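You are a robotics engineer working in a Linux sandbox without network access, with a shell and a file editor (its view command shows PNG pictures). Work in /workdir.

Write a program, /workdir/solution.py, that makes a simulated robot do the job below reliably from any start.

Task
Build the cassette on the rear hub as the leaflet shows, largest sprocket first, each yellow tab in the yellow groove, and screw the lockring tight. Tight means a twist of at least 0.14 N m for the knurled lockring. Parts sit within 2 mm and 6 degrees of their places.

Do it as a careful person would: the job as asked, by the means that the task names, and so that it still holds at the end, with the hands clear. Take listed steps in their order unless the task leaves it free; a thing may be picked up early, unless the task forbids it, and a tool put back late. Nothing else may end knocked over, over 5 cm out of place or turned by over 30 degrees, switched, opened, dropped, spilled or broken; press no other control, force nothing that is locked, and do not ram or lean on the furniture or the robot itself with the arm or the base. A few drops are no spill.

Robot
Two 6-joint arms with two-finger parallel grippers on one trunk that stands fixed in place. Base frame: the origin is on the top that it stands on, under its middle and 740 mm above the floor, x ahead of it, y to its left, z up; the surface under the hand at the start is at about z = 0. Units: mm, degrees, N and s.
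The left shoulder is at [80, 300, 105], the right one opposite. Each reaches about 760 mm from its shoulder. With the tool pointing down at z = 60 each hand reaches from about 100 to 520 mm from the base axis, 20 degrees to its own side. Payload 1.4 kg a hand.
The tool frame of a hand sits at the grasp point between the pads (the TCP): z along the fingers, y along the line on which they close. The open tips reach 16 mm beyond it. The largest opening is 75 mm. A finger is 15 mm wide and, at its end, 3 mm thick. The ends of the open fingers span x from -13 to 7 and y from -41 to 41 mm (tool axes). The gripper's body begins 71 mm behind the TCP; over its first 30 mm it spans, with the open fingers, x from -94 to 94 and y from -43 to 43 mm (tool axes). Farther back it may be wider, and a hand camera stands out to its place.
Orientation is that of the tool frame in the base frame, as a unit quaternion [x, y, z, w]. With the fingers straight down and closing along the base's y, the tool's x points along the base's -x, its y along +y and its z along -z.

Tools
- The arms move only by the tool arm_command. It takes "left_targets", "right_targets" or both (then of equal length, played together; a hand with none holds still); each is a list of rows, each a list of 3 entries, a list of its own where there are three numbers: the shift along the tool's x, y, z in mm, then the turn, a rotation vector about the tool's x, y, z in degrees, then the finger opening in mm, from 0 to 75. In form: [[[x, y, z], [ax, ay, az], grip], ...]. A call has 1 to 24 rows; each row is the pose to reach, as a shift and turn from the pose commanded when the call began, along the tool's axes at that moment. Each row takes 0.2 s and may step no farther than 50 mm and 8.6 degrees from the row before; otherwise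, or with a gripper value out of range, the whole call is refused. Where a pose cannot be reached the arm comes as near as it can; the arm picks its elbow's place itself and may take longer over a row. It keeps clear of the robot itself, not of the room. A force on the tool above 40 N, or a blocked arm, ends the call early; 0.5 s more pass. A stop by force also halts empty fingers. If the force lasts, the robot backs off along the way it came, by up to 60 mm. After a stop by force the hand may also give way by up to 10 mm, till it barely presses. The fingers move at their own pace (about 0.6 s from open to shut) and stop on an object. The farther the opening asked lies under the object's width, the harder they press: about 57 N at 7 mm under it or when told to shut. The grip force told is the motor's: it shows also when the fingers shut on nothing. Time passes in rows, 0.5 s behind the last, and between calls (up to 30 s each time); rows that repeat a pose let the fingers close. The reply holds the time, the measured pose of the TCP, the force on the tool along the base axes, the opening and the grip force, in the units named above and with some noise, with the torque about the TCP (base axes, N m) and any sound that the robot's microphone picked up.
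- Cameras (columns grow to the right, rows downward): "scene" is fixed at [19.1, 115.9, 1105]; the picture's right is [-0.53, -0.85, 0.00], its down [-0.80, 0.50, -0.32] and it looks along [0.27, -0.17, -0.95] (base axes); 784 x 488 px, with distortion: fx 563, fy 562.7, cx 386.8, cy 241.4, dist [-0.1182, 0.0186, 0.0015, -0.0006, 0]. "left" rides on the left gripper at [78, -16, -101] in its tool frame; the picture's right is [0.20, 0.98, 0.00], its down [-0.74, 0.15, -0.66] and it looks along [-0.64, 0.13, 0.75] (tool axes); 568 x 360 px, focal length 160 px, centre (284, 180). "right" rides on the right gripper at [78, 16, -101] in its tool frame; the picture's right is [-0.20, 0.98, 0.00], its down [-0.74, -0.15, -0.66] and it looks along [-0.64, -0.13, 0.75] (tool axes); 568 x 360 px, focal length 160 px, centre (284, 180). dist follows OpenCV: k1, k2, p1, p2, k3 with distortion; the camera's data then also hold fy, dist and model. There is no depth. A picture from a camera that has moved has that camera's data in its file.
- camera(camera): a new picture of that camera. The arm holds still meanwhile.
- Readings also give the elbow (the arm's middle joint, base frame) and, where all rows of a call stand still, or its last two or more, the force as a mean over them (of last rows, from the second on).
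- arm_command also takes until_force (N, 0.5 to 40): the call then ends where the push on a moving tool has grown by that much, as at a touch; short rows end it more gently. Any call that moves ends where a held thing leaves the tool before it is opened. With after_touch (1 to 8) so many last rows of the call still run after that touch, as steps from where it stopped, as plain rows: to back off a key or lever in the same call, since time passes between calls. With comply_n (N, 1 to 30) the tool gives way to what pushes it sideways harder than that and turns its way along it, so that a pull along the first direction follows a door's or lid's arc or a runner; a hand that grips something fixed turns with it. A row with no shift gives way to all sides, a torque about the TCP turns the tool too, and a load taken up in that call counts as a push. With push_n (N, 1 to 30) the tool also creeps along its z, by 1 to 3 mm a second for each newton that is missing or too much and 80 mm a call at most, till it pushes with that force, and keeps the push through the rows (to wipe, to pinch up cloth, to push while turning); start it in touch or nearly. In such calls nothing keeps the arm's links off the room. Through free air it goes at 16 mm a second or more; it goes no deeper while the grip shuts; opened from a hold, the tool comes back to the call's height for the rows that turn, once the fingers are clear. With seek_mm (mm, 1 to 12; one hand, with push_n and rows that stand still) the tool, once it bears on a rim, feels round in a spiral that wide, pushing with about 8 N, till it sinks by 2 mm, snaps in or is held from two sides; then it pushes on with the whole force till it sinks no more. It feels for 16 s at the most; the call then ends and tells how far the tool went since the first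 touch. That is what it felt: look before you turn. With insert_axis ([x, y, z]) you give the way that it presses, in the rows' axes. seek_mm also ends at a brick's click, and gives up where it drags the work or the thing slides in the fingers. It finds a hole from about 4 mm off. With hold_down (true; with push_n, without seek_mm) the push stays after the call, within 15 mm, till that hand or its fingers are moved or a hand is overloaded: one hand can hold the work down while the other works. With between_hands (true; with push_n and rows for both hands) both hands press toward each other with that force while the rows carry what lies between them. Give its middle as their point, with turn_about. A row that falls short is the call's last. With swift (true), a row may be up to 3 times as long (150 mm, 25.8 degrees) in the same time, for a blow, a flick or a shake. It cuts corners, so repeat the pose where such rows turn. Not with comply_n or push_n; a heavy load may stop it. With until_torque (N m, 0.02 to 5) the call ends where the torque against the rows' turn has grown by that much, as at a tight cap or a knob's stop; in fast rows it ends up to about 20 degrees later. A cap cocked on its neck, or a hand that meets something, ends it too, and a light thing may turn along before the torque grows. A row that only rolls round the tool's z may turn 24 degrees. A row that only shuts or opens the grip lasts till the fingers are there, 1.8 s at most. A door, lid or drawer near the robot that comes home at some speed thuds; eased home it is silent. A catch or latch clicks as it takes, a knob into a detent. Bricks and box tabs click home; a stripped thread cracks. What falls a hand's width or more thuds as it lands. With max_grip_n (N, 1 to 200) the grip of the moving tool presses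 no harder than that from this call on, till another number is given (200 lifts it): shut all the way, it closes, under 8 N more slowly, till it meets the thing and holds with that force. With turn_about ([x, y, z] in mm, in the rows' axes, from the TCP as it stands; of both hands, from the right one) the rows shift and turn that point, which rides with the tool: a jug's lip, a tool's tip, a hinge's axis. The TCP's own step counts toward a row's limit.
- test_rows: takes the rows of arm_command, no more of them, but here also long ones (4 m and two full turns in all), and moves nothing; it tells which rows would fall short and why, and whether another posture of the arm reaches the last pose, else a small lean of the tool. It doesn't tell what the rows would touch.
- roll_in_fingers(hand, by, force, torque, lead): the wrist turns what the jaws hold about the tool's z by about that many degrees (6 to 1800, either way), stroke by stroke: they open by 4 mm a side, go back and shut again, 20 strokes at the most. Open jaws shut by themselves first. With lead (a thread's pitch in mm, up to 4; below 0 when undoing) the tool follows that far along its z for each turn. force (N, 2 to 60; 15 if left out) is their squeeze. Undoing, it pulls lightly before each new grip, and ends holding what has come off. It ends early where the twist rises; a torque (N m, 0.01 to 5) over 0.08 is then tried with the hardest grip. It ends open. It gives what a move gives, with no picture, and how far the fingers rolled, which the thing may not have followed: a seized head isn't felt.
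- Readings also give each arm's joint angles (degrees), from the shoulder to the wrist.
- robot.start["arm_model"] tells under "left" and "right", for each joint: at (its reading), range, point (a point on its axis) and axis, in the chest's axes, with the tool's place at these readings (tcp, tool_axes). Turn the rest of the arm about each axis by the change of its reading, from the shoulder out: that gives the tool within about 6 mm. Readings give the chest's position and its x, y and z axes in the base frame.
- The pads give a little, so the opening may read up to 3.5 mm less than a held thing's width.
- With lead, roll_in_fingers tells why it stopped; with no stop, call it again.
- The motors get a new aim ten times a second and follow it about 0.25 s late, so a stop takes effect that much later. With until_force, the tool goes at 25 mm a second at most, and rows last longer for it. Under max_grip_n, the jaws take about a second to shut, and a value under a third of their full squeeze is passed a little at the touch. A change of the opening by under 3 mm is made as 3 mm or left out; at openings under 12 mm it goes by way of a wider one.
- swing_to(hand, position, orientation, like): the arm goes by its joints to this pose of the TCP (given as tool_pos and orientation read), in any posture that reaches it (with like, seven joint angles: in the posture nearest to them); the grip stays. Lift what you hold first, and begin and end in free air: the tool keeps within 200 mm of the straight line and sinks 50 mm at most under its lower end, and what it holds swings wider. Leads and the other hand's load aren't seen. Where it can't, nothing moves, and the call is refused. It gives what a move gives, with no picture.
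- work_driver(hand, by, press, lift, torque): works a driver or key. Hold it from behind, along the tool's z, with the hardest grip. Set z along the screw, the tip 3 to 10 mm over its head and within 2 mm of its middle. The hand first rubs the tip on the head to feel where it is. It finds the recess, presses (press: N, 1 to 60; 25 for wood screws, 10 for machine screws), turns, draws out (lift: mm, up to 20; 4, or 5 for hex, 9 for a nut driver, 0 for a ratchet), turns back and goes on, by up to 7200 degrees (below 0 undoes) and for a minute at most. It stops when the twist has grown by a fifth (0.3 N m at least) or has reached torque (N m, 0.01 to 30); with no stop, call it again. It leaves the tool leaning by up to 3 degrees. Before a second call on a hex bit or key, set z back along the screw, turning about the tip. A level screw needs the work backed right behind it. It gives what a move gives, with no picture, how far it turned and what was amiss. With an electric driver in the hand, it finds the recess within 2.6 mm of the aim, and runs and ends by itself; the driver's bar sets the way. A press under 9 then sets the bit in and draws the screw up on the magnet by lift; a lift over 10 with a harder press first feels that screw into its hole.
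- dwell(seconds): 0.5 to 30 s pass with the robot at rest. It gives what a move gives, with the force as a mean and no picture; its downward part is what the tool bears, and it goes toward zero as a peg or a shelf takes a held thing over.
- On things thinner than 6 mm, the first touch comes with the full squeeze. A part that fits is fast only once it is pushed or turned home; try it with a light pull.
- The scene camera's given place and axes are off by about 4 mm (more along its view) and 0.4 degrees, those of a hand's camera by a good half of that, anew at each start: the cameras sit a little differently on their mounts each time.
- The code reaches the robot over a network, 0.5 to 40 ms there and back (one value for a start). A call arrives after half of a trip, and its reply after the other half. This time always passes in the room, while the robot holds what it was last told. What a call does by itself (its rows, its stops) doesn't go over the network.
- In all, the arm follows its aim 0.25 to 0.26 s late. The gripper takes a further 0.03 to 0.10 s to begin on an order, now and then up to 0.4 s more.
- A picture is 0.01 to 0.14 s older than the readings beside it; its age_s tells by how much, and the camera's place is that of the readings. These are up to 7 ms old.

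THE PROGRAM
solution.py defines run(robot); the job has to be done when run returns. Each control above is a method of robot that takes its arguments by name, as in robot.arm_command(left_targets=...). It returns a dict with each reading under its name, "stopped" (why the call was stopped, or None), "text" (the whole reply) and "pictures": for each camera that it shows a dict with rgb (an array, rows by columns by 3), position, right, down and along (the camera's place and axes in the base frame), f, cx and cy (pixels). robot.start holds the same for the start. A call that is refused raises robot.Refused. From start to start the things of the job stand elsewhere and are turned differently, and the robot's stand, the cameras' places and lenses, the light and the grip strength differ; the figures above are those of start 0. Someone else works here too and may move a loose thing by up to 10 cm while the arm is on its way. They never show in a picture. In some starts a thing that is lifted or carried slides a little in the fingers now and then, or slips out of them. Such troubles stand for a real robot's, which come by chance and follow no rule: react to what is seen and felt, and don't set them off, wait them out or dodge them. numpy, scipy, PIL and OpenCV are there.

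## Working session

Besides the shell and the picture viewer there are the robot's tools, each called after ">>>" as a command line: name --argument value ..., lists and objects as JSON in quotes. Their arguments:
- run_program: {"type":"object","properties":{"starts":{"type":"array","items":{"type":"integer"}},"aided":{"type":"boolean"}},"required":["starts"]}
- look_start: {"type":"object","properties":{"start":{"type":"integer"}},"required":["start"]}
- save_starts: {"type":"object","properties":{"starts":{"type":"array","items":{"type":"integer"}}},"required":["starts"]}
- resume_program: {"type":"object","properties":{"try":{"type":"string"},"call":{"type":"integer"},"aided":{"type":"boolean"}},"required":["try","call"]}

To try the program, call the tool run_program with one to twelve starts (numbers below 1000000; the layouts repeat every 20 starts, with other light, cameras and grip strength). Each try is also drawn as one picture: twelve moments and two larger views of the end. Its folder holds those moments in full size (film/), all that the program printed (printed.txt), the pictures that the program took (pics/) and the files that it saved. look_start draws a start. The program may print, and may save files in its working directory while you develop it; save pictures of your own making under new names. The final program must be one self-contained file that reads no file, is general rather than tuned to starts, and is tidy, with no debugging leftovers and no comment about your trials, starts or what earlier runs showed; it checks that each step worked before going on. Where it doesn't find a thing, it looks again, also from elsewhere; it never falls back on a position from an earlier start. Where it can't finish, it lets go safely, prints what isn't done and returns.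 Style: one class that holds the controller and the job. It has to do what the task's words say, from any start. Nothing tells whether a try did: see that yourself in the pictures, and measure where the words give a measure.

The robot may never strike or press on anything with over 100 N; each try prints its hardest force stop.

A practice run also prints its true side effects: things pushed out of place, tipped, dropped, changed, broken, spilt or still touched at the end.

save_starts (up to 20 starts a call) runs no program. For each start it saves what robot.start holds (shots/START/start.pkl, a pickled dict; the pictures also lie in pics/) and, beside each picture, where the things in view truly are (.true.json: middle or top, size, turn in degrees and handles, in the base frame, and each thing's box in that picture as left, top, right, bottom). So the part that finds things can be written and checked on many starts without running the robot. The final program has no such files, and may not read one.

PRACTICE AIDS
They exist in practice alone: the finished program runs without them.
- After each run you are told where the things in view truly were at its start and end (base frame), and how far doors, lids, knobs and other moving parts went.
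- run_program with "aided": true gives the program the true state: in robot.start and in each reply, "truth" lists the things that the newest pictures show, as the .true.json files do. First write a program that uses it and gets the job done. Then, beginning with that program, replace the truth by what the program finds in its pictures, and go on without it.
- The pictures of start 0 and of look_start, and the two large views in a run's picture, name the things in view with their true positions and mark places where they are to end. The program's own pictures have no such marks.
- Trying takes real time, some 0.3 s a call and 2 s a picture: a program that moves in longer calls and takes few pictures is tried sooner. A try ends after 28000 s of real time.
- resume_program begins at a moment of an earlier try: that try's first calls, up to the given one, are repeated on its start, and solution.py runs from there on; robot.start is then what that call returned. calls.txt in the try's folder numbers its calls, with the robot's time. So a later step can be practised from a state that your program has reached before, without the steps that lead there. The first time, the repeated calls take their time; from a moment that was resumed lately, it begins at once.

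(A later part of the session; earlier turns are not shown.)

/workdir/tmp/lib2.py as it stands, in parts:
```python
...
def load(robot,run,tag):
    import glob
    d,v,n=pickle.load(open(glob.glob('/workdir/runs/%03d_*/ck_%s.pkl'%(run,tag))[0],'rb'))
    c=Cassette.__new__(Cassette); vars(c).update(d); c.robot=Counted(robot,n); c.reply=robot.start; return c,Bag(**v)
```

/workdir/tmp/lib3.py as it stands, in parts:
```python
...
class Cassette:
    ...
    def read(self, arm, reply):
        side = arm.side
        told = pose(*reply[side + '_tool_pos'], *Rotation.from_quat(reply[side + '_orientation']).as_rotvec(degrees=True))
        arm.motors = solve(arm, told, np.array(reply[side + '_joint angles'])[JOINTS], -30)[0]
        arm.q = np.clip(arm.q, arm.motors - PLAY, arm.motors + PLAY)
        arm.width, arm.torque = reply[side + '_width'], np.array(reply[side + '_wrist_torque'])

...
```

```bash
cd /workdir; cat tmp/l.py; cat > tmp/lk.py <<'E'
import sys,pickle,glob,numpy as np
np.set_printoptions(suppress=True,linewidth=220,precision=2)
run,st=int(sys.argv[1]),sys.argv[2]; a,b=map(int,sys.argv[3].split(':'))
exec(open('tmp/lib3.py').read())
D=pickle.load(open('runs/%03d_start%s/log.pkl'%(run,st),'rb'))
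for n,side,q,aims,m,w,f,t in D['moves']:
    if a<=n<b: print(n,side[0],len(aims),'mot',m,'aim-mot',aims[-1]-m,'w%.1f'%w,'F',np.array(f).round(0),'T',t)
E
python3 tmp/lk.py 53 2 250:295; echo; python3 tmp/lk.py 53 0 205:250
```

```text
import sys; sys.path.insert(0,'tmp')
from lib3 import *
# l.py run start a:b  -> moves and looks by call number
D=loadlog(int(sys.argv[1]),sys.argv[2]); a,b=map(int,sys.argv[3].split(':')); out=[]
for n,side,q0,aims,q,w,F,T in D['moves']:
    if a<=n<b: out.append((n,'%d %s rows%d q %s | aim-q %s w%.1f F %s'%(n,side[0],len(aims),flat(q),flat(aims[-1]-q),w,flat(F))))
for i,e in enumerate(D['log']):
    if a<=e['n']<b: out.append((e['n'],'%d LOOK %d d %s | %s'%(e['n'],i,flat(gap(e['pose'],e['pose0'])),' '.join('%s %.2f/%.0f'%(k[:4],f['score'],f['surprise']) for k,f in e['fits']))))
for n,s in sorted(out): print(s)
250 l 1 mot [ 44.19  27.53  60.58  79.86 100.46  41.93] aim-mot [-0.07  0.24 -0.39 -0.35 -0.47  0.92] w37.8 F [ 0. -1.  1.] T [ 0.39  0.   -0.06]
251 l 1 mot [ 44.14  27.5   60.68  79.86 100.52  41.77] aim-mot [ 0.04  0.04 -0.1   0.   -0.06  0.16] w37.8 F [ 1. -2.  1.] T [0.29 0.02 0.03]
252 l 6 mot [ 44.17  27.52  60.65  79.88 100.52  41.8 ] aim-mot [ 0.01  0.01 -0.06 -0.02 -0.07  0.13] w38.2 F [1. 0. 0.] T [ 0.    0.01 -0.03]
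253 l 15 mot [ 43.13  27.47  60.87  79.33  78.44 -42.17] aim-mot [-0.21  0.67 -0.6   0.51 -0.54 -0.95] w38.2 F [-3.  2.  0.] T [0.01 0.01 0.07]
254 l 4 mot [ 43.14  27.48  60.84  79.37  78.43 -42.33] aim-mot [-0.22  0.67 -0.57  0.47 -0.53 -0.79] w50.0 F [-2.  1. -2.] T [0.03 0.02 0.04]
255 l 14 mot [44.13 27.45 61.03 79.29 99.85 39.37] aim-mot [ 0.37  0.49 -0.41  0.46  0.63  0.41] w50.0 F [-3.  3. -3.] T [-0.01 -0.01 -0.02]
257 l 6 mot [44.15 27.4  61.05 79.16 99.83 39.27] aim-mot [ 0.35  0.54 -0.43  0.59  0.65  0.51] w36.4 F [-1.  1.  0.] T [-0.12  0.03 -0.01]
258 l 1 mot [ 44.19  27.36  61.07  79.27 100.14  40.55] aim-mot [ 0.32  0.57 -0.45  0.48  0.34  0.93] w36.4 F [-1.  2.  1.] T [-0.05  0.01 -0.04]
259 l 1 mot [ 44.2   27.45  60.94  79.64 100.52  42.51] aim-mot [ 0.31  0.48 -0.32  0.11 -0.04  0.67] w36.4 F [-1.  1. -0.] T [-0.03  0.03 -0.06]
260 l 1 mot [ 44.12  27.44  60.94  79.64 100.5   42.44] aim-mot [ 0.07  0.02  0.   -0.    0.01  0.07] w36.4 F [-1.  0. -0.] T [-0.18  0.06  0.  ]
261 l 6 mot [ 44.11  27.46  60.91  79.65 100.5   42.43] aim-mot [ 0.08 -0.    0.03 -0.01  0.02  0.08] w36.7 F [-1.  1. -1.] T [-0.1  -0.03  0.06]
262 l 15 mot [43.73 25.82 63.68 74.24 87.78 -6.8 ] aim-mot [ -0.6    2.    -2.93   5.47  -9.67 -36.56] w36.4 F [1. 0. 0.] T [-0.05 -0.02 -0.15]
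263 l 4 mot [43.72 25.79 63.74 74.21 87.77 -6.81] aim-mot [ 0.01  0.03 -0.06  0.04  0.    0.01] w50.4 F [-1. -1.  0.] T [ 0.   -0.01 -0.01]
264 l 8 mot [ 44.42  27.59  61.1   79.7  100.2   40.73] aim-mot [ 0.28  0.25 -0.06  0.04  0.39 -0.21] w50.4 F [-2.  2. -1.] T [-0.04  0.03 -0.03]
266 l 1 mot [ 44.35  27.69  60.73  79.55 100.09  40.63] aim-mot [ 0.08 -0.45  0.55 -0.44 -0.04 -0.48] w50.4 F [ 2. -0.  1.] T [-0.02  0.    0.02]
267 l 6 mot [ 44.33  27.48  61.05  79.5  100.34  40.59] aim-mot [ 0.1  -0.25  0.23 -0.39 -0.28 -0.44] w37.4 F [ 1. -0.  0.] T [ 0.03 -0.02 -0.04]
268 l 1 mot [ 44.31  27.58  60.9   79.65 100.28  40.81] aim-mot [ 0.12 -0.34  0.38 -0.54 -0.22  1.03] w37.4 F [ 0. -0.  1.] T [-0.01  0.   -0.21]
269 l 1 mot [ 44.37  27.51  61.02  79.73 100.6   42.24] aim-mot [ 0.06 -0.27  0.26 -0.62 -0.54  1.31] w37.4 F [-0.  2.  1.] T [ 0.27  0.11 -0.25]
270 l 1 mot [ 44.3   27.56  60.97  79.8  100.67  42.17] aim-mot [ 0.07 -0.05  0.05 -0.07 -0.07  0.07] w37.4 F [-0. -1.  0.] T [ 0.25  0.05 -0.12]
271 l 6 mot [ 44.32  27.57  60.93  79.83 100.67  42.19] aim-mot [ 0.05 -0.06  0.09 -0.1  -0.07  0.05] w37.4 F [ 1. -0.  1.] T [ 0.05  0.07 -0.07]
272 l 15 mot [43.98 26.74 62.33 77.3  98.61 32.75] aim-mot [ -1.08   0.83  -1.11   1.93 -20.66 -76.41] w36.4 F [-1.  1.  0.] T [ 0.22  0.02 -0.15]
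273 l 4 mot [43.89 26.89 61.77 77.8  98.54 32.8 ] aim-mot [ 0.09 -0.15  0.55 -0.49  0.08 -0.04] w50.4 F [-1.  1. -1.] T [ 0.   -0.01 -0.01]
274 l 2 mot [44.24 28.   60.43 80.35 99.94 40.6 ] aim-mot [ 0.33 -0.11  0.67 -0.56  0.65 -0.16] w50.4 F [-0.  1. -1.] T [ 0.    0.02 -0.03]
276 l 1 mot [44.14 27.92 60.37 80.48 99.93 40.51] aim-mot [ 0.14 -0.63  0.79 -0.85  0.12 -0.51] w50.4 F [-1.  2. -2.] T [-0.02 -0.03  0.02]
277 l 6 mot [44.14 27.84 60.48 80.21 99.67 40.51] aim-mot [ 0.15 -0.55  0.68 -0.59  0.38 -0.51] w37.4 F [-0.  1. -0.] T [0.02 0.01 0.  ]
278 l 1 mot [44.04 27.82 60.51 80.22 99.69 40.76] aim-mot [ 0.24 -0.53  0.65 -0.59  0.36  0.94] w37.4 F [ 1. -1. -1.] T [ 0.09  0.04 -0.21]
279 l 1 mot [44.01 27.87 60.47 80.41 99.89 42.11] aim-mot [ 0.27 -0.58  0.69 -0.78  0.15  1.29] w37.4 F [-1.  2. -0.] T [ 0.24  0.03 -0.18]
280 l 1 mot [43.86 28.21 59.94 80.91 99.72 42.  ] aim-mot [ 0.16 -0.34  0.54 -0.5   0.18  0.11] w37.4 F [-3.  4. -0.] T [-0.27 -0.15 -0.16]
281 l 6 mot [43.96 28.23 59.86 80.97 99.9  42.09] aim-mot [ 0.05 -0.36  0.61 -0.57 -0.    0.02] w37.4 F [-2.  1.  1.] T [-0.02 -0.01 -0.09]
282 l 15 mot [44.05 26.82 62.19 77.56 98.67 33.07] aim-mot [ -1.02   0.42  -0.47   1.6  -20.5  -76.82] w36.4 F [-0.  1. -0.] T [ 0.07 -0.03 -0.11]
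283 l 4 mot [44.08 26.84 62.16 77.58 98.69 33.21] aim-mot [-0.03 -0.02  0.02 -0.02 -0.02 -0.14] w50.4 F [-0.  0. -1.] T [-0.02 -0.03 -0.01]
284 l 2 mot [44.21 27.54 61.05 79.83 99.89 40.21] aim-mot [ 0.44  0.37 -0.    0.01  0.68  0.13] w50.4 F [-3.  4. -3.] T [-0.03 -0.03 -0.05]
286 l 6 mot [44.29 27.5  61.14 79.72 99.82 40.28] aim-mot [ 0.37  0.41 -0.09  0.12  0.75  0.05] w37.4 F [-0.  1.  0.] T [-0.29 -0.04 -0.06]
287 l 1 mot [44.27 27.59 61.   79.89 99.96 40.84] aim-mot [ 0.38  0.32  0.05 -0.05  0.61  1.19] w37.4 F [1. 2. 0.] T [-0.21  0.   -0.19]
288 l 1 mot [ 44.33  27.43  61.23  79.86 100.19  42.27] aim-mot [ 0.32  0.48 -0.19 -0.02  0.38  1.46] w37.4 F [0. 1. 1.] T [-0.06  0.06 -0.22]
289 l 1 mot [ 44.27  27.53  61.03  80.02 100.09  42.11] aim-mot [ 0.06 -0.1   0.2  -0.17  0.1   0.16] w37.1 F [ 0.  2. -1.] T [-0.37 -0.03 -0.2 ]
290 l 6 mot [ 44.26  27.51  61.06  80.01 100.08  42.1 ] aim-mot [ 0.07 -0.08  0.17 -0.15  0.1   0.17] w37.4 F [ 0.  1. -1.] T [ 0.03  0.   -0.11]
291 l 15 mot [44.25 27.04 61.87 77.91 98.8  33.04] aim-mot [ -1.05   0.7   -0.7    1.4  -20.55 -76.53] w36.4 F [-1.  1. -1.] T [ 0.12  0.02 -0.15]
292 l 4 mot [44.23 26.99 61.92 77.84 98.72 33.14] aim-mot [ 0.02  0.05 -0.05  0.07  0.08 -0.1 ] w50.4 F [-0.  2. -1.] T [-0.01 -0.01 -0.03]
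293 l 2 mot [ 44.43  27.53  60.96  79.89 100.01  40.41] aim-mot [ 0.3   0.4   0.03  0.    0.61 -0.11] w50.4 F [-1.  2. -2.] T [-0.05  0.    0.02]

205 r 3 mot [ 32.12   9.59  84.49  72.16  81.99 -40.  ] aim-mot [ 0.16  0.57  0.02 -0.08 -0.17  0.25] w50.5 F [-2. -1.  0.] T [-0.01 -0.02 -0.02]
206 r 1 mot [ 32.09   9.55  84.57  72.1   82.12 -39.8 ] aim-mot [ 0.02 -0.05 -0.04  0.2   0.01  0.12] w50.5 F [0. 0. 1.] T [-0.01  0.01 -0.01]
207 r 6 mot [ 32.05   9.56  84.62  71.92  82.33 -39.85] aim-mot [ 0.05 -0.06 -0.09  0.39 -0.2   0.17] w37.2 F [1. 1. 0.] T [0.01 0.06 0.01]
208 r 1 mot [ 32.16   9.59  84.56  71.87  82.58 -38.86] aim-mot [-0.06 -0.09 -0.03  0.43 -0.46  0.88] w37.2 F [0. 1. 1.] T [0.02 0.02 0.04]
209 r 1 mot [ 32.     9.54  84.63  71.67  82.58 -37.66] aim-mot [ 0.1  -0.04 -0.1   0.64 -0.46  1.38] w37.2 F [ 1. -0.  1.] T [-0.03 -0.06  0.07]
210 r 1 mot [ 32.     9.56  84.61  71.68  82.69 -37.78] aim-mot [ 0.01 -0.02  0.02 -0.01 -0.1   0.11] w37.2 F [ 1. -1.  1.] T [0.01 0.   0.01]
211 r 6 mot [ 32.12   9.68  84.48  71.8   82.72 -37.76] aim-mot [-0.12 -0.14  0.15 -0.13 -0.13  0.09] w37.6 F [1. 0. 0.] T [ 0.   -0.02  0.  ]
212 r 14 mot [31.71  8.71 85.82 68.54 95.27 15.34] aim-mot [-0.59  1.55 -2.09  4.02  5.97 27.23] w36.5 F [1. 0. 1.] T [ 0.01  0.01 -0.14]
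213 r 4 mot [31.59  8.71 85.84 68.46 95.11 15.13] aim-mot [ 0.11 -0.01 -0.02  0.08  0.16  0.21] w50.5 F [0. 0. 0.] T [-0.03  0.02 -0.02]
214 r 10 mot [ 32.11  10.    84.18  72.38  81.87 -41.18] aim-mot [ 0.31  0.33 -0.47  0.05 -0.18  0.38] w50.5 F [-2.  0. -1.] T [-0.01 -0.01 -0.02]
216 r 6 mot [ 32.25  10.16  83.82  72.68  81.9  -41.05] aim-mot [ 0.18  0.17 -0.11 -0.25 -0.22  0.26] w37.6 F [-0. -2. -1.] T [0.01 0.   0.  ]
217 r 1 mot [ 32.22  10.15  83.85  72.63  81.92 -40.83] aim-mot [ 0.2   0.18 -0.14 -0.2  -0.24  1.73] w37.6 F [-0. -2. -0.] T [ 0.01 -0.05  0.15]
218 r 1 mot [ 32.25  10.19  83.78  72.61  82.02 -40.06] aim-mot [ 0.17  0.14 -0.07 -0.18 -0.33  2.66] w37.6 F [-0. -1. -0.] T [ 0.1  -0.03  0.21]
219 r 1 mot [ 32.14  10.19  83.75  72.68  81.97 -40.42] aim-mot [ 0.11 -0.01  0.03 -0.06  0.05  0.36] w37.6 F [1. 1. 1.] T [-0.02  0.   -0.1 ]
220 r 6 mot [ 32.17  10.19  83.76  72.65  82.09 -40.31] aim-mot [ 0.08  0.    0.02 -0.03 -0.07  0.26] w38.0 F [-0.  0.  0.] T [ 0.01  0.04 -0.07]
221 r 14 mot [ 32.24   9.46  84.81  71.41  82.77 -37.28] aim-mot [-0.96  0.53 -0.84  0.75 18.57 80.04] w37.6 F [ 0. -1. -1.] T [ 0.06  0.04 -0.05]
222 r 4 mot [ 32.16   9.51  84.75  71.67  82.74 -37.53] aim-mot [ 0.08 -0.06  0.07 -0.26  0.03  0.25] w50.5 F [-0.  0. -1.] T [ 0.02 -0.01  0.  ]
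223 r 1 mot [ 32.23  10.57  83.02  73.03  81.95 -40.66] aim-mot [ 0.27 -0.33  0.77 -0.71 -0.16  0.01] w50.5 F [ 1.  0. -0.] T [-0.02 -0.01  0.01]
225 r 6 mot [ 32.19  10.59  83.05  73.13  81.59 -40.82] aim-mot [ 0.3  -0.34  0.73 -0.82  0.2   0.18] w36.5 F [-1. -1. -1.] T [-0.04 -0.02  0.06]
226 r 1 mot [ 32.2   10.48  83.2   72.98  81.6  -40.64] aim-mot [ 0.29 -0.23  0.59 -0.66  0.19  1.69] w36.5 F [-0. -1. -1.] T [-0.05 -0.02  0.17]
227 r 1 mot [ 32.21  10.61  83.03  73.08  81.68 -40.07] aim-mot [ 0.28 -0.36  0.75 -0.77  0.11  2.83] w36.5 F [-1. -1.  0.] T [-0.05 -0.22  0.28]
228 r 1 mot [ 32.23  10.96  82.58  73.58  81.63 -40.74] aim-mot [-0.03 -0.35  0.45 -0.5   0.04  0.67] w36.5 F [-1.  0.  0.] T [-0.08 -0.22  0.06]
229 r 6 mot [ 32.2   10.97  82.56  73.57  81.76 -40.63] aim-mot [ 0.01 -0.36  0.46 -0.49 -0.08  0.55] w36.9 F [-1. -1.  0.] T [ 0.03 -0.13  0.05]
230 r 15 mot [ 31.99  10.27  83.47  72.46  81.81 -39.35] aim-mot [-0.77 -0.67  0.93 -0.74 19.53 82.01] w36.5 F [-2. -1. -0.] T [ 0.   -0.07 -0.07]
231 r 4 mot [ 32.02  10.18  83.58  72.33  81.94 -39.25] aim-mot [-0.03  0.1  -0.1   0.13 -0.13 -0.09] w50.5 F [ 0.  0. -0.] T [-0.02 -0.03  0.02]
232 r 1 mot [ 32.35  10.09  83.7   72.4   82.68 -40.17] aim-mot [ 0.14 -1.05  1.33 -0.41 -0.1  -0.52] w50.5 F [1. 1. 0.] T [0.02 0.01 0.01]
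234 r 6 mot [ 32.26   9.95  83.92  72.48  82.21 -40.32] aim-mot [ 0.23 -0.92  1.11 -0.49  0.38 -0.37] w36.1 F [1. 1. 1.] T [-0.01  0.04 -0.01]
235 r 1 mot [ 32.4   10.02  83.84  72.58  82.38 -40.04] aim-mot [ 0.09 -0.99  1.2  -0.59  0.21  1.05] w36.1 F [2. 0. 2.] T [0.07 0.   0.15]
236 r 1 mot [ 32.37  10.05  83.83  72.53  82.44 -39.49] aim-mot [ 0.12 -1.01  1.2  -0.54  0.14  2.2 ] w36.1 F [ 2. -1.  0.] T [0.12 0.11 0.26]
237 r 1 mot [ 32.36  10.07  83.85  72.5   82.42 -39.66] aim-mot [ 0.01 -0.02 -0.02  0.03  0.02  0.17] w36.1 F [0. 0. 0.] T [0.12 0.07 0.06]
238 r 6 mot [ 32.32  10.06  83.85  72.5   82.41 -39.7 ] aim-mot [ 0.05 -0.02 -0.03  0.03  0.03  0.21] w36.5 F [-1. -1. -0.] T [0.06 0.   0.11]
239 r 14 mot [ 32.12   9.61  84.51  71.51  82.55 -37.95] aim-mot [-1.    0.56 -1.01  0.75 18.23 80.27] w36.5 F [-1. -0.  0.] T [ 0.06  0.02 -0.09]
240 r 4 mot [ 32.09   9.62  84.47  71.54  82.55 -37.97] aim-mot [ 0.02 -0.01  0.04 -0.03  0.01  0.02] w50.5 F [-1.  0. -1.] T [ 0.03 -0.03  0.  ]
241 r 1 mot [ 32.39   9.77  83.41  72.64  82.59 -39.85] aim-mot [ 0.11 -0.15 -0.12 -0.22 -0.47 -0.68] w50.5 F [-1. -0. -1.] T [ 0.   -0.03  0.  ]
243 r 3 mot [ 32.1   10.95  83.21  73.09  82.53 -39.92] aim-mot [ 0.2   0.25  0.39 -0.19 -0.15 -0.05] w50.5 F [-1. -1. -1.] T [0.01 0.   0.  ]
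244 r 3 mot [ 32.03  10.94  82.81  73.73  82.53 -40.01] aim-mot [-0.01 -1.52  0.58 -0.62 -0.2  -0.04] w50.5 F [ 1.  1. -0.] T [0.04 0.01 0.01]
245 r 1 mot [ 32.    10.95  82.86  73.67  82.53 -40.04] aim-mot [-0.05 -0.64  0.13 -0.44 -0.19 -0.09] w50.5 F [-1. -1. -1.] T [-0.04 -0.01 -0.01]
246 r 6 mot [ 31.94  10.94  82.86  73.71  82.4  -40.09] aim-mot [ 0.01 -0.63  0.14 -0.48 -0.06 -0.04] w36.1 F [-2.  0. -0.] T [-0.07 -0.11  0.01]
247 r 1 mot [ 32.01  10.82  82.99  73.56  82.54 -39.86] aim-mot [-0.06 -0.51  0.01 -0.33 -0.21  1.44] w36.1 F [ 0. -0. -0.] T [-0.11 -0.18  0.23]
248 r 1 mot [ 31.95  10.94  82.83  73.71  82.43 -39.82] aim-mot [ 0.   -0.63  0.17 -0.48 -0.09  3.1 ] w36.1 F [ 1. -1.  0.] T [-0.07 -0.19  0.4 ]
249 r 1 mot [ 32.06  10.91  82.96  73.61  82.54 -39.98] aim-mot [-0.11  0.03 -0.13  0.1  -0.11  0.16] w36.1 F [-2. -2.  0.] T [ 0.01 -0.05  0.06]
```

```bash
cd /workdir; for s in 3 6 9 10 18; do echo "== $s"; cat runs/053_start$s/log.txt | cut -c1-700 | head -c 4200; echo; done
```

```text
== 3
#32 sp r14,-30; g -0.8 p1.7; DROP 234.2 -313.3 50.4;spacer: dropped
 spotted 13 233.2 -312.0 14.0 y90 t11 [('250.0 -306.0 14.0', -90.0, 11)];#50 sp r14,-40; g -1.2 p1.6; RECOVERED
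#74 20 r26,-20; g -1.3 p0.8; g -1.3 p1.1; DROP 265.6 179.0 174.2;20-tooth sprocket: dropped
 spotted 25 263.1 179.7 16.9 y260 t0 [('266.0 186.0 17.0', -99.0, 0)];#105 20 r20,-60; g -1.3 p-0.3; g -1.3 p-0.1; g -1.4 p0.7; g -10.4 p-2.4;20-tooth sprocket: the grip was not good
#208 20 r22,-20; g -1.3 p1.5; RECOVERED
#236 sp r14,40; g -1.4 p2.5; DROP 213.0 -84.8 45.1;spacer: dropped
 spotted 45 211.7 -85.2 14.2 y94 t12 [('221.0 -79.0 14.0', -90.0, 11)];#255 sp r20,-30; g -1.4 p1.4; RECOVERED
DONE

== 6
#29 22 r14,-60; g -1.2 p1.6; DROP 449.3 -240.9 164.9;22-tooth sprocket: dropped
 spotted 12 450.5 -217.4 15.6 y-84 t7 [('451.0 -218.0 15.0', -84.0, 7)];#53 22 r14,-20; g -1.2 p1.9; RECOVERED
#71 sp r14,40; g -1.3 p2.8; DROP 222.1 105.3 93.9;spacer: dropped
 spotted 22 219.9 106.1 12.4 y93 t0 [('221.0 104.0 10.0', -91.0, 0)];#93 sp r14,40;spacer: it was not where it had been seen
 spotted 28 214.0 113.9 12.4 y93 t1 [('215.0 113.0 10.0', -88.0, 0)];#131 sp r14,40; g -10.1 p-5.6; g -10.1 p-4.7; g -9.7 p-4.4; g -9.3 p-4.5;spacer: the grip was not good
#236 sp r10,40;spacer: it was not where it had been seen
 spotted 41 188.1 94.5 9.6 y85 t16 [('190.0 93.0 7.0', -65.0, 17)];#246 sp r14,30; g -10.5 p-3.4; g -9.5 p-4.3; g -9.7 p-8.1;spacer: it was not where it had been seen
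 spotted 53 173.5 90.7 10.7 y87 t1 [('178.0 86.0 1.0', -57.0, 0)];#279 sp r14,20;spacer: it was not where it had been seen
 spotted 59 179.0 112.5 13.7 y86 t10 [('184.0 110.0 6.0', -45.0, 14)];#319 sp r14,-10; g -1.3 p1.1; g -1.3 p0.4; g -1.7 p1.2; g -1.3 p1.1;spacer: the grip was not good
#406 sp r14,10;spacer: it was not where it had been seen
 spotted 73 174.3 113.4 10.6 y98 t1 [('180.0 109.0 1.0', -56.0, 0)];#419 sp r14,0; g -1.5 p-1.6; g -1.5 p-1.2; g -1.3 p-1.6; g -1.3 p-1.5;spacer: the grip was not good
#525 sp r14,-20; g -10.5 p-1.9;spacer: it was not where it had been seen
  SHORT 558 arm can: row 19 (row 19: joint 4 at its end (1 is at the shoulder); short by 29.0 mm and 1.0 degrees)
 spotted 90 158.7 98.6 10.2 y81 t1 [('164.0 93.0 1.0', -40.0, 0)];#563 sp r14,-30;spacer: it was not where it had been seen
 spotted 94 71.3 82.1 10.7 y99 t1 [('73.0 78.0 1.0', -37.0, 0)];#578 sp r14,30; g -2.1 p-1.3; g -1.9 p-1.1; g -1.3 p-1.4; g -1.3 p-0.7; RECOVERED
DONE

== 9
#37 sp l16,-10; g -0.7 p2.8; DROP 226.1 198.7 47.8;spacer: dropped
 spotted 14 224.6 201.1 17.4 y92 t17 [('219.0 198.0 17.0', -91.0, 18)];#56 sp l16,40; g -9.5 p-0.5; g -1.3 p-0.7; g -1.4 p-0.0; g -9.5 p0.2;spacer: the grip was not good
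#121 sp l16,0;spacer: it was not where it had been seen
 spotted 30 218.4 200.7 17.3 y80 t0 [('214.0 197.0 14.0', -87.0, 14)];#155 sp l16,10;spacer: it was not where it had been seen
 spotted 36 220.0 200.7 13.7 y98 t14 [('214.0 198.0 14.0', -87.0, 14)];#172 sp l16,0; g -1.3 p1.7; RECOVERED
#189 14 r14,30; g -1.4 p2.4; DROP 337.8 -225.3 92.0;14-tooth sprocket: dropped
 spotted 46 336.8 -225.8 14.3 y253 t9 [('339.0 -223.0 15.0', -106.0, 9)];#208 14 r14,60; g -2.1 p1.6; RECOVERED
 STOP 238 the held thing left the tool; the ;26-tooth sprocket: it slipped out of the fingers
 rel 51 0.12 2.1 TRUE [([428.0, -348.0, 17.0], -104.0, 0)] want 106.0
 other 0.26 5.8 1.8 0.6 0.4 23.4 16.5; rel 52 0.15 -0.1 TRUE [([428.0, -348.0, 17.0], -104.0, 0)] want 106.0
 other 0.29 -2.5 -1.9 0.2 13.6 -11.1 -2.7;#272 26 r14,-20; g -1.1 p2.1; DROP 421.4 -346.0 171.9;26-tooth sprocket: dropped
 spotted 64 420.2 -349.1 16.9 y252 t0 [('426.0 -345.0 17.0', -107.0, 0)];#296 26 r14,100; g -1.1 p1.4; RECOVERED
DONE

== 10
#29 18 r14,-60; g -1.2 p1.7; DROP 273.8 -427.5 174.6;18-tooth sprocket: dropped
 spotted 12 271.2 -427.1 16.9 y-82 t0 [('285.0 -423.0 17.0', -80.0, 0)];#48 18 r14,60; g -1.2 p1.9; RECOVERED
#64 12 r14,20; g -2.0 p-1.1; g -2.0 p-2.0; g -2.0 p0.3; DROP 332.4 33.5 175.9;12-tooth sprocket: dropped
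 spotted 26 330.1 32.6 18.2 y-81 t0 [('332.0 39.0 18.0', -79.0, 0)];#120 12 r14,10; g -1.4 p0.0; RECOVERED
#147 sp r14,-10; g -0.8 p2.3; DROP 219.6 -223.4 93.8;spacer: dropped
 spotted 36 217.6 -221.3 15.5 y93 t17 [('226.0 -218.0 16.0', -90.0, 17)];#165 sp r14,20; g -3.9 p-2.1; g -3.3 p-0.5; RECOVERED
#224 20 l24,20; g -1.2 p1.3; DROP 305.5 228.6 173.3;20-tooth sprocket: dropped
 spotted 48 303.8 229.0 16.9 y261 t0 [('301.0 235.0 17.0', -97.0, 0)];#248 20 l24,20; g -1.2 p0.9; g -1.2 p1.1; RECOVERED
DONE

== 18
#36 sp r10,-20; g -1.3 p2.4; DROP 186.1 -266.1 173.2;spacer: dropped
  SHORT 51 arm can: row 15 (row 15: the arm would meet the robot's body; short by 8.0 mm and 0.0 degrees)
 spotted 13 184.8 -269.1 16.4 y82 t15 [('174.0 -271.0 15.0', -89.0, 14)];spacer: no grip reaches it
  SHORT 78 arm can: row 2 (row 2: the arm would meet the robot's body; short by 7.0 mm and 2.0 degrees)
 spotted 14 184.9 -269.1 16.3 y91 t15 [('174.0 -271.0 15.0', -89.0, 14)];spacer: no grip reaches it
  SHORT 105 arm can: row 2 (row 2: the arm would meet the robot's body; short by 7.0 mm and 2.0 degrees)
 spotted 15 184.5 -269.2 16.8 y91 t16 [('174.0 -271.0 15.0', -89.0, 14)];spacer: no grip reaches it
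  SHORT 130 arm can: row 2 (row 2: the arm would meet the robot's body; short by 7.0 mm and 2.0 degrees)
 spotted 16 184.1 -269.2 17.6 y91 t16 [('174.0 -271.0 15.0', -89.0, 14)];spacer: no grip reaches it
  SHORT 153 arm can: row 2 (row 2: the arm would meet the robot's body; short by 7.0 mm and 2.0 degrees)
 spotted 17 184.7 -269.2 16.5 y90 t16 [('174.0 -271.0 15.0', -89.0, 14)];spacer: no grip reaches it
  SHORT 176 arm can: row 2 (row 2: the arm would meet the robot's body; short by 6.0 mm and 3.0 degrees)
 spotted 18 185.2 -269.2 15.7 y90 t15 [('174.0 -271.0 15.0', -89.0, 14)];spacer: no grip reaches it
  SHORT 201 arm can: row 2 (row 2: the arm would meet the robot's body; short by 6.0 mm and 2.0 degrees)
 spotted 19 184.9 -269.2 16.4 y91 t16 [('174.0 -271.0 15.0', -89.0, 14)];spacer: no grip reaches it
  SHORT 224 arm can: row 2 (row 2: the arm would meet the robot's body; short by 6.0 mm and 2.0 degrees)
 spotted 20 184.5 -269.1 16.8 y91 t16 [('174.0 -271.0 15.0', -89.0, 14)];spacer: no grip reaches it
  SHORT 247 arm can: row 2 (row 2: the arm would meet the robot's body; short by 6.0 mm and 2.0 degrees)
 spotted 21 185.2 -269.0 15.7 y91 t15 [('174.0 -271.0 15.0', -89.0, 14)];spacer: no grip reaches it
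  SHORT 274 arm can: row 2 (row 2: the arm would meet the robot's body; short by 4.0 mm and 2.0 degrees)
 spotted 22 185.0 -269.1 15.7 y92 t15 [('174.0 -271.0 15.0', -89.0, 14)];spacer: no grip reaches it
  SHORT 299 arm can: row 2 (row 2: the arm would meet the robot's body; short by 4.0 mm and 2.0 degrees)
 spotted 23 186.1 -269.1 13.7 y94 t15 [('174.0 -271.0 15.0', -89.0, 14)];spacer: no grip reaches it
TROUBLE the spacer could not be fitted
```

```bash
cd /workdir; cat src/vis.py; sed -n 283,310p src/job.py
```

```text
from itertools import product

import cv2
import numpy as np
from numpy.linalg import inv, norm
from scipy.spatial.transform import Rotation


class Bag:
    def __init__(self, **fields):
        vars(self).update(fields)


# Poses are 4 x 4 matrices, in mm and degrees.


def rvec(M):
    return np.degrees(Rotation.from_matrix(M[:3, :3]).as_rotvec())


def pose(x=0, y=0, z=0, ax=0, ay=0, az=0):
    M = np.eye(4)
    M[:3, :3], M[:3, 3] = cv2.Rodrigues(np.radians(np.array([ax, ay, az], float)))[0], (x, y, z)
    return M


def six(M):
    return np.r_[M[:3, 3], rvec(M)]


def apply(M, P):
    return np.asarray(P) @ M[:3, :3].T + M[:3, 3]


def gap(goal, M):
    """From M to the goal: shift and turn along the base's axes."""
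    return np.r_[goal[:3, 3] - M[:3, 3], rvec(goal @ inv(M))]


def nudged(M, step):
    return pose(*M[:3, 3] + step[:3], *step[3:]) @ pose(0, 0, 0, *rvec(M))


def bearing(v):
    return np.degrees(np.arctan2(v[1], v[0]))


def yaw_of(M):
    return bearing([M[0, 0] + M[1, 1], M[1, 0] - M[0, 1]])


def tilt_of(M):
    return np.degrees(np.arccos(np.clip(M[2, 2], -1, 1)))


def wrap(a, period=360):
    return (a + period / 2) % period - period / 2


def spread(*sigmas):
    return np.diag(np.square(np.array(sigmas, float)))


# Edge models. A row holds a point, its outward normal, its tangent, the height of the wall under it,
# weights on log RGB that give more inside the edge than outside, and a weight on mere brightness steps.
# A part's origin is the middle of its top face, with x towards its yellow tab.

METAL, YELLOW, RED, BLUE = (-1, 0, 1, .5), (.5, .5, -1, 0), (1, -1, 0, 0), (-1, 0, 1, 0)
DARK, LIGHT = (-.33, -.33, -.33, 0), (.33, .33, .33, 0)


def arc(r, angles, colour=DARK, x=0, z=0, out=1, wall=0):
    a = np.radians(angles)
    N = np.c_[np.cos(a), np.sin(a), 0 * a]
    return np.c_[N * r + [x, 0, z], out * N, np.cross([0, 0, 1], N), np.tile([wall, *colour], (len(a), 1))]


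def circle(r, n, colour=DARK, **more):
    return arc(r, np.arange(n) * 360 / n, colour, **more)


def line(a, b, n, normal, colour, wall=0):
    a, b = np.array(a, float), np.array(b, float)
    P = a + (b - a) * ((np.arange(n) + .5) / n)[:, None]
    return np.c_[P, np.tile([*normal, *(b - a) / norm(b - a), wall, *colour], (n, 1))]


def moved(M, model):
    R = M[:3, :3].T
    return np.c_[apply(M, model[:, :3]), model[:, 3:6] @ R, model[:, 6:9] @ R, model[:, 9:]]


def sprocket(teeth, thick):
    pitch = 6.4 / np.sin(np.pi / teeth)
    notch = arc(4, [115, 148, 180, 212, 245], METAL, x=pitch, out=-1, wall=1.8)
    rows = [moved(pose(az=90 + k * 360 / teeth), notch) for k in range(teeth)]
    rows += [moved(pose(az=90 + 180 / teeth), circle(pitch + 2.3, teeth, METAL, wall=1.8)),
             *(arc(r, np.r_[first:330:40] + a, METAL, out=-1, wall=1.8) for r, first in ((16.1, 40), (17.4, 60)) for a in (-4, 4))]
    if teeth >= 20:
        hole = circle(min(5.2, pitch - 36.3), 10, METAL, x=pitch - 13.3, out=-1, wall=1.8)
        rows += [moved(pose(az=a), hole) for a in range(30, 360, 60)]
    rows += [moved(pose(az=9 * s), line((17, 0, 0), (min(26, pitch - 5), 0, 0), 5, (0, s, 0), YELLOW)) for s in (-1, 1)]
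    return Bag(name=f'{teeth}-tooth sprocket', kind='sprocket', radius=pitch + 2, thick=thick, rest=16 + thick,
               edges=np.vstack(rows), colour=METAL, probes=[(pitch - 5.5, pitch + 4.5), (19.5, 12)])


def spacer():
    edges = np.vstack([circle(20.25, 60, RED, wall=2.5), circle(17.7, 60, RED, out=-1, wall=2.5)])
    return Bag(name='spacer', kind='spacer', radius=20.25, thick=2.5, rest=18.5, edges=edges, colour=RED,
               probes=[(19, 24), (19, 14)])


def lockring():
    edges = np.vstack([circle(19.2, 72, BLUE, wall=6.5), circle(8.6, 24, BLUE, out=-1, wall=6.5)])
    return Bag(name='lockring', kind='lockring', radius=19.2, thick=6.5, rest=20.7, edges=edges, colour=(-.4, 0, .4, 0),
               probes=[(15, 25), (15, 25), (14, 3)])


def hub():
    """The origin is the top of the splines, with x towards the yellow groove."""
    side = line((59.75, -56, -121.3), (59.75, 56, -121.3), 24, (1, 0, 0), BLUE, wall=8.7)
    rows = [moved(pose(az=a), side) for a in (90, 180, 270)] + [side[[0, 1, 2, -3, -2, -1]]]
    rows += [line((15.8, 3.9 * s, -35), (15.8, 3.9 * s, -1), 12, (0, s, 0), YELLOW) for s in (-1, 1)]
    rows += [line((r, -2.8, z), (r, 2.8, z), 8, (0, 0, s), YELLOW) for r, z, s in ((15, .3, 1), (15.8, -36.6, -1))]
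    return Bag(name='hub', kind='hub', radius=85, thick=121.3, rest=140.8, edges=np.vstack(rows), colour=(-.4, .1, .3, 0),
               probes=[(54, 88), (45, 88)])


def finger_corners(width, side):
    corners = [(6.2, 0, 15), (-5.6, 0, 14.3), (-36.4, 0, -28.4), (7.4, 2.2, 14.5), (8.9, 6.3, -14.5), (9.8, 21.6, -53.9)]
    return (np.array(corners) + [0, width / 2, 0]) * [1, side, 1]


def finger_edges(width):
    rows = []
    for s in (-1, 1):
        near, far, back, outer, knee, root = finger_corners(width, s)
        rows += [line(near, far, 4, (0, -s, 0), DARK), line(far, back, 16, (0, -s, 0), DARK), line(near, outer, 2, (1, 0, 1), DARK),
                 line(outer, knee, 10, (0, s, 0), DARK), line(knee, root, 14, (0, s, 0), DARK)]
    return np.vstack(rows)


# Pictures.


def sharpened(image):
    """The picture with the edges of a blurred camera steepened to those of a sharp one."""
    detail = image - cv2.GaussianBlur(image, (0, 0), 1.3)
    for amount in np.arange(0, 3, .4):
        sharp = (image + amount * detail).clip(0, 255)
        fine, coarse = (np.hypot(*np.gradient(cv2.GaussianBlur(sharp.mean(2), (0, 0), s))) for s in (.5, 1.5))
        edges = (coarse > np.percentile(coarse, 97)) & (coarse >= .97 * cv2.dilate(coarse, np.ones((3, 3))))
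        if np.median(cv2.dilate(fine, np.ones((2, 2)))[edges] / coarse[edges]) > 2.1:
            break
    return sharp


def make_view(picture):
    image = sharpened(picture['rgb'].astype(np.float32))
    axes = np.array([picture['right'], picture['down'], picture['along']], float).T
    return Bag(image=image, log=np.log(cv2.GaussianBlur(image, (0, 0), .6) + 12), free=np.ones(image.shape[:2], np.float32),
               f=picture['f'], c=np.array([picture['cx'], picture['cy']]) - .5, pose=pose(*picture['position'], *rvec(axes)))


def project(view, P):
    return P[..., :2] / np.maximum(P[..., 2:], 1) * view.f + view.c


def sample(image, uv, how=cv2.INTER_LINEAR):
    uv = uv.clip(-9999, 9999).astype(np.float32)
    return cv2.remap(image, uv[..., 0], uv[..., 1], how)


def patch(view, points, margin):
    """The part of the picture that these points (camera frame) span, widened or narrowed by a margin."""
    mask = np.zeros(view.free.shape, np.uint8)
    hull = cv2.convexHull(project(view, points).clip(-3000, 3000).round().astype(np.int32))
    cv2.fillConvexPoly(mask, hull, 1)
    return cv2.polylines(mask, [hull], True, int(margin > 0), 2 * abs(margin)) > 0


def outline(view, M, model):
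    """The model's visible edge points, their pixels and their normals in the picture."""
    P = model[:, :3].copy()
    P[:, 2] -= model[:, 9] * (((inv(M)[:3, 3] - P) * model[:, 3:6]).sum(1) > 0)
    uv = project(view, apply(M, P))
    t = project(view, apply(M, P + .1 * model[:, 6:9])) - uv
    n = np.c_[t[:, 1], -t[:, 0]] / (norm(t, axis=1)[:, None] + 1e-12)
    n *= np.sign(((project(view, apply(M, P + .1 * model[:, 3:6])) - uv) * n).sum(1))[:, None]
    return P, uv, n


def contrast_of(step, model):
    """How much a step in log RGB across each edge looks like that edge."""
    return np.maximum((step * model[..., 10:13]).sum(-1), model[..., 13] * abs(step.mean(-1)) - (model[..., 13] == 0) - .03)


def score(view, Ms, model, reach=1.3):
    """For each pose: the share of the unhidden edges that show their contrast."""
    P, _, n = outline(view, Ms[0], model)
    uv = project(view, P @ Ms[:, :3, :3].transpose(0, 2, 1) + Ms[:, None, :3, 3])
    inner, outer = uv - reach * n, uv + reach * n
    contrast = contrast_of(sample(view.log, inner) - sample(view.log, outer), model)
    free = sample(view.free, inner) * sample(view.free, outer) > .99
    return ((4 * contrast).clip(-1, 1) * free).sum(1) / np.maximum(free.sum(1), .35 * len(model))


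def refine(view, M, model, guess, cov):
    """Pull the pose M (camera frame) onto the picture's edges; cov tells how far from the guess it may lie."""
    prior, swell = np.diag([0.] * 6 + [6]), 0
    prior[:6, :6] = inv(cov)
    for r in (3, 2, 1.5, 1.2, 1.2):
        P, uv, n = outline(view, M, model)
        s = np.arange(-r - 1, r + 1.01, .25)
        along = uv[:, None] + (s + swell)[None, :, None] * n[:, None]
        tone, colour = sample(view.log, along), sample(view.image, along, cv2.INTER_CUBIC)
        contrast = contrast_of(tone[:, :-8] - tone[:, 8:], model[:, None])
        slope, s = norm(colour[:, 2:-6] - colour[:, 6:-2], axis=2), s[4:-4]
        merit = contrast.clip(0, .3) * (np.sqrt(slope) if r < 2.5 else 1) * np.exp(-.5 * (s / (1.5 * r)) ** 2)
        k = merit.argmax(1)
        away = abs(s - s[k][:, None])
        peak = np.maximum(merit - .6 * merit.max(1)[:, None], 0) * (away < 1.3) + 1e-9 * (away == 0)
        found = uv + (peak @ s / peak.sum(1) + swell)[:, None] * n
        trust = (contrast[np.arange(len(k)), k] / .2).clip(0, 1) ** 2 * (k > 0) * (k < len(s) - 1)
        trust *= sample(view.free, along).min(1) > .99
        for _ in range(3):
            C = apply(M, P)
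            depth, nf = np.maximum(C[:, 2:], 1), n * view.f
            miss = ((project(view, C) - found) * n).sum(1) + swell
            grad = np.c_[nf, -(nf * C[:, :2] / depth).sum(1)] / depth @ M[:3, :3]
            J = np.c_[grad, np.radians(np.cross(P, grad)), np.ones(len(P))]
            w = 2 * trust / (1 + (3 * miss / r) ** 2)
            H = J.T @ (J * w[:, None]) + prior
            x = -np.linalg.solve(H, J.T @ (w * miss) + prior @ np.r_[six(inv(guess) @ M), swell])
            M, swell = M @ pose(*x[:6]), swell + x[6]
    step = six(inv(guess) @ M)
    return Bag(M=M, cov=inv(H)[:6, :6], step=step, surprise=step @ prior[:6, :6] @ step, swell=swell,
               score=score(view, M[None], model)[0], rms=np.sqrt(w @ miss ** 2 / max(w.sum(), 1e-6)))


def search(view, guess, model, cov):
    """The best fit of the model near the guess (camera frame)."""
    pixels = np.sqrt(np.trace(cov[:3, :3]) + np.trace(cov[3:, 3:]) / 4) * view.f / norm(guess[:3, 3])
    if pixels < 1.2:
        return refine(view, guess, model, guess, cov)
    random, x, tries = np.random.default_rng(0), np.zeros((1, 6)), int(np.clip(40 * pixels ** 2, 200, 5000))
    for scale, n, reach in ((1.3, tries, 2.2), (.3, tries // 3, 1.6)):
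        x = np.vstack([x, x[random.integers(len(x), size=n)] + scale * random.normal(size=(n, 6)) @ np.linalg.cholesky(cov).T])
        steps = np.tile(np.eye(4), (len(x), 1, 1))
        steps[:, :3, :3], steps[:, :3, 3] = Rotation.from_rotvec(x[:, 3:], degrees=True).as_matrix(), x[:, :3]
        x = x[np.argsort(-score(view, guess @ steps, model[::1 + len(model) // 130], reach))[:8]]
    return max((refine(view, guess @ pose(*step), model, guess, cov) for step in x[:3]), key=lambda fit: fit.score - fit.surprise / 150)


def tab_angle(view, M):
    """At which angle the sprocket at M (camera frame) shows its yellow tab, or None."""
    uv = project(view, apply(M, [circle(r, 180)[:, :3] for r in (18.3, 19.3)]))
    yellow = sample(view.log, uv).mean(0) @ YELLOW[:3]
    free = sample(view.free, uv).min(0) > .99
    yellow = np.where(free, yellow - np.median(yellow[free]), np.nan) if free.any() else free * np.nan
    bump = np.nan_to_num(sum(np.roll(yellow, k) * (1 if abs(k) < 5 else -.6) for k in range(-10, 11)) / 9)
    return wrap(2 * bump.argmax()) if bump.max() > .2 else None


def candidates(view, thing, count, far):
    """Level poses, nearer than x = far, where the picture shows a round patch of the thing's size and colour."""
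    cell, height = 1.5, min(thing.rest, 20)
    X, Y = np.meshgrid(np.arange(40, 640, cell), view.pose[1, 3] + np.arange(-400, 400, cell), indexing='ij')
    P = apply(inv(view.pose), np.dstack([X, Y, X * 0 + height]))
    uv = project(view, P)
    tint = sample(view.log, uv) @ np.float32(thing.colour[:3])
    free = (sample(view.free, uv) > .99) & (P[..., 2] > 20) & (norm(P, axis=2) < (600 if thing.kind == 'hub' else 330))
    total, known = np.zeros_like(tint), np.zeros_like(tint)
    for radii, way in product(thing.probes, circle(1, 20)[:, :2]):
        inner, outer = (tuple(-(r * way / cell).round().astype(int)) for r in radii)
        both = np.roll(free, inner, (0, 1)) & np.roll(free, outer, (0, 1))
        total += (4 * (np.roll(tint, inner, (0, 1)) - np.roll(tint, outer, (0, 1)))).clip(-1, 1) * both
        known += both
    merit, poses = cv2.GaussianBlur(total / np.maximum(known, 15 * len(thing.probes)), (0, 0), .7) * (X < far), []
    while len(poses) < count and merit.max() > .3:
        k = np.unravel_index(merit.argmax(), merit.shape)
        merit[np.hypot(X - X[k], Y - Y[k]) < 25] = 0
        poses.append(pose(X[k], Y[k], thing.rest))
    return poses


def fallen(view, thing, M):
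    """Poses along the line of sight to M in which the part lies on the board, flat or propped up."""
    eye = view.pose[:3, 3]
    for tilt, a in [(0, 0), *product((7, 14, 21), range(0, 360, 45))]:
        z = BOARD + min(thing.rest - BOARD, 2 * thing.thick if thing.kind == 'lockring' else thing.thick) + thing.radius * np.sin(np.radians(tilt))
        yield pose(*eye + (M[:3, 3] - eye) * (z - eye[2]) / (M[2, 3] - eye[2]), az=a) @ pose(ay=tilt) @ pose(az=-a)


def identify(view, thing, M, loose):
    """Fit the thing at a candidate's place; the score is low unless its outline and its yellow mark agree too."""
    guess = inv(view.pose) @ M
    ray = np.r_[inv(guess)[:3, 3], 0, 0, 0]
    if thing.kind == 'hub':
        plate = thing.edges[thing.edges[:, 10] < 0]
        guess = max((guess @ pose(x, y, az=a) for x, y, a in product(*[range(-12, 13, 6)] * 2, range(0, 90, 4))),
                    key=lambda T: score(view, T[None], plate, 3)[0])
        guess = search(view, guess @ pose(z=-121), moved(pose(z=121), plate), spread(4, 4, 6, 3, 3, 3)).M @ pose(z=121)
        if thing.last is not None:
            turn = 90 * round(yaw_of(inv(view.pose @ guess) @ thing.last) / 90)
            return search(view, guess @ pose(az=turn), plate, spread(3, 3, 3, 1, 1, 1))
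        fits = [search(view, guess @ pose(az=a), thing.edges, spread(3, 3, 3, 1, 1, 1)) for a in range(0, 360, 90)]
        for fit in fits:
            fit.score = min(fit.score, score(view, fit.M[None], thing.edges[len(plate):])[0] + .1)
        return max(fits, key=lambda fit: fit.score)
    if thing.kind == 'sprocket':
        guess = guess @ pose(az=tab_angle(view, guess) or 0)
        ray = np.r_[inv(guess)[:3, 3], 0, 0, 0]
    fit = search(view, guess, thing.edges, spread(2, 2, loose, loose, loose, 2.5) + 1e-4 * np.outer(ray, ray))
    fit.score = min(fit.score, score(view, fit.M[None], thing.edges[:len(thing.edges) // 2], 1)[0])
    if thing.kind == 'sprocket':
        angle = tab_angle(view, fit.M)
        fit.score *= angle is not None and abs(angle) < 6
    else:
        fit.score -= .12
    return fit
            for item in self.arms:
                item.offset = item.offset + change[item.slot]
            for item in self.things:
                item.M = None if item.M is None else nudged(item.M, change[item.slot])
            view.pose = self.tool(arm) @ arm.mount
        return fit

    def look(self, arm, target=None):
        """Take a picture and fit what the hand holds, the target and the best landmarks."""
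        view = make_view(self.robot.camera(camera=arm.side)['pictures'][arm.side])
        view.pose, view.found, camera = self.tool(arm) @ arm.mount, [], inv(arm.mount)
        for points in finger_corners(arm.width, 1), finger_corners(arm.width, -1), list(product((-35, 25), (-65, 65), (-55, -110))):
            view.free[patch(view, apply(camera, points), 2)] = 0
        self.note('picture', arm, view)
        if arm.held:
            self.see_held(arm, view)
        covered = [part for k, part in enumerate(self.stack[:-1]) if k and (part.kind == 'spacer' or k < len(self.stack) - 2)]
        worth = {thing: self.worth(view, thing) * (.4 if thing.kind == 'spacer' else 1)
                 for thing in self.things if thing.M is not None and thing not in covered}
        marks = sorted((thing for thing in worth if worth[thing] > 6), key=worth.get, reverse=True)[:6]
        view.found = self.locate_all(arm, view, marks + [target] * (target not in marks + [None]))
        self.note('looked', arm, view)
        return view

    def locate_all(self, arm, view, things):
        """Fit these things one after another. If few agree with the first, which may be a tooth off, begin with another."""
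        def beliefs():
            return self.doubt.copy(), [each.offset for each in self.arms], [thing.M for thing in self.things]
```

```bash
cd /workdir; for s in 0 6 2; do tail -n 2 runs/053_start$s/calls.txt | cut -c1-150; done; ls runs | grep 050; tail -n 1 runs/050_start*/calls.txt | cut -c1-100; du -sh runs; df -h /workdir | tail -1
```

```text
249 468.3 s arm_command
250 469.9 s arm_command
681 893.6 s camera
682 895.1 s arm_command
3999 4358.1 s arm_command
4000 4359.8 s arm_command
050_start0
050_start1
050_start13
050_start18
050_start2
050_start5
050_start6
050_start9
==> runs/050_start0/calls.txt <==
820 1048.9 s arm_command

==> runs/050_start1/calls.txt <==
428 557.1 s arm_command

==> runs/050_start13/calls.txt <==
159 220.5 s arm_command

==> runs/050_start18/calls.txt <==
695 911.5 s arm_command

==> runs/050_start2/calls.txt <==
475 626.9 s arm_command

==> runs/050_start5/calls.txt <==
273 371.2 s arm_command

==> runs/050_start6/calls.txt <==
292 406.5 s arm_command

==> runs/050_start9/calls.txt <==
360 510.6 s arm_command
3.6G	runs
/dev/vda        252G  5.1G   77G   7% /
```

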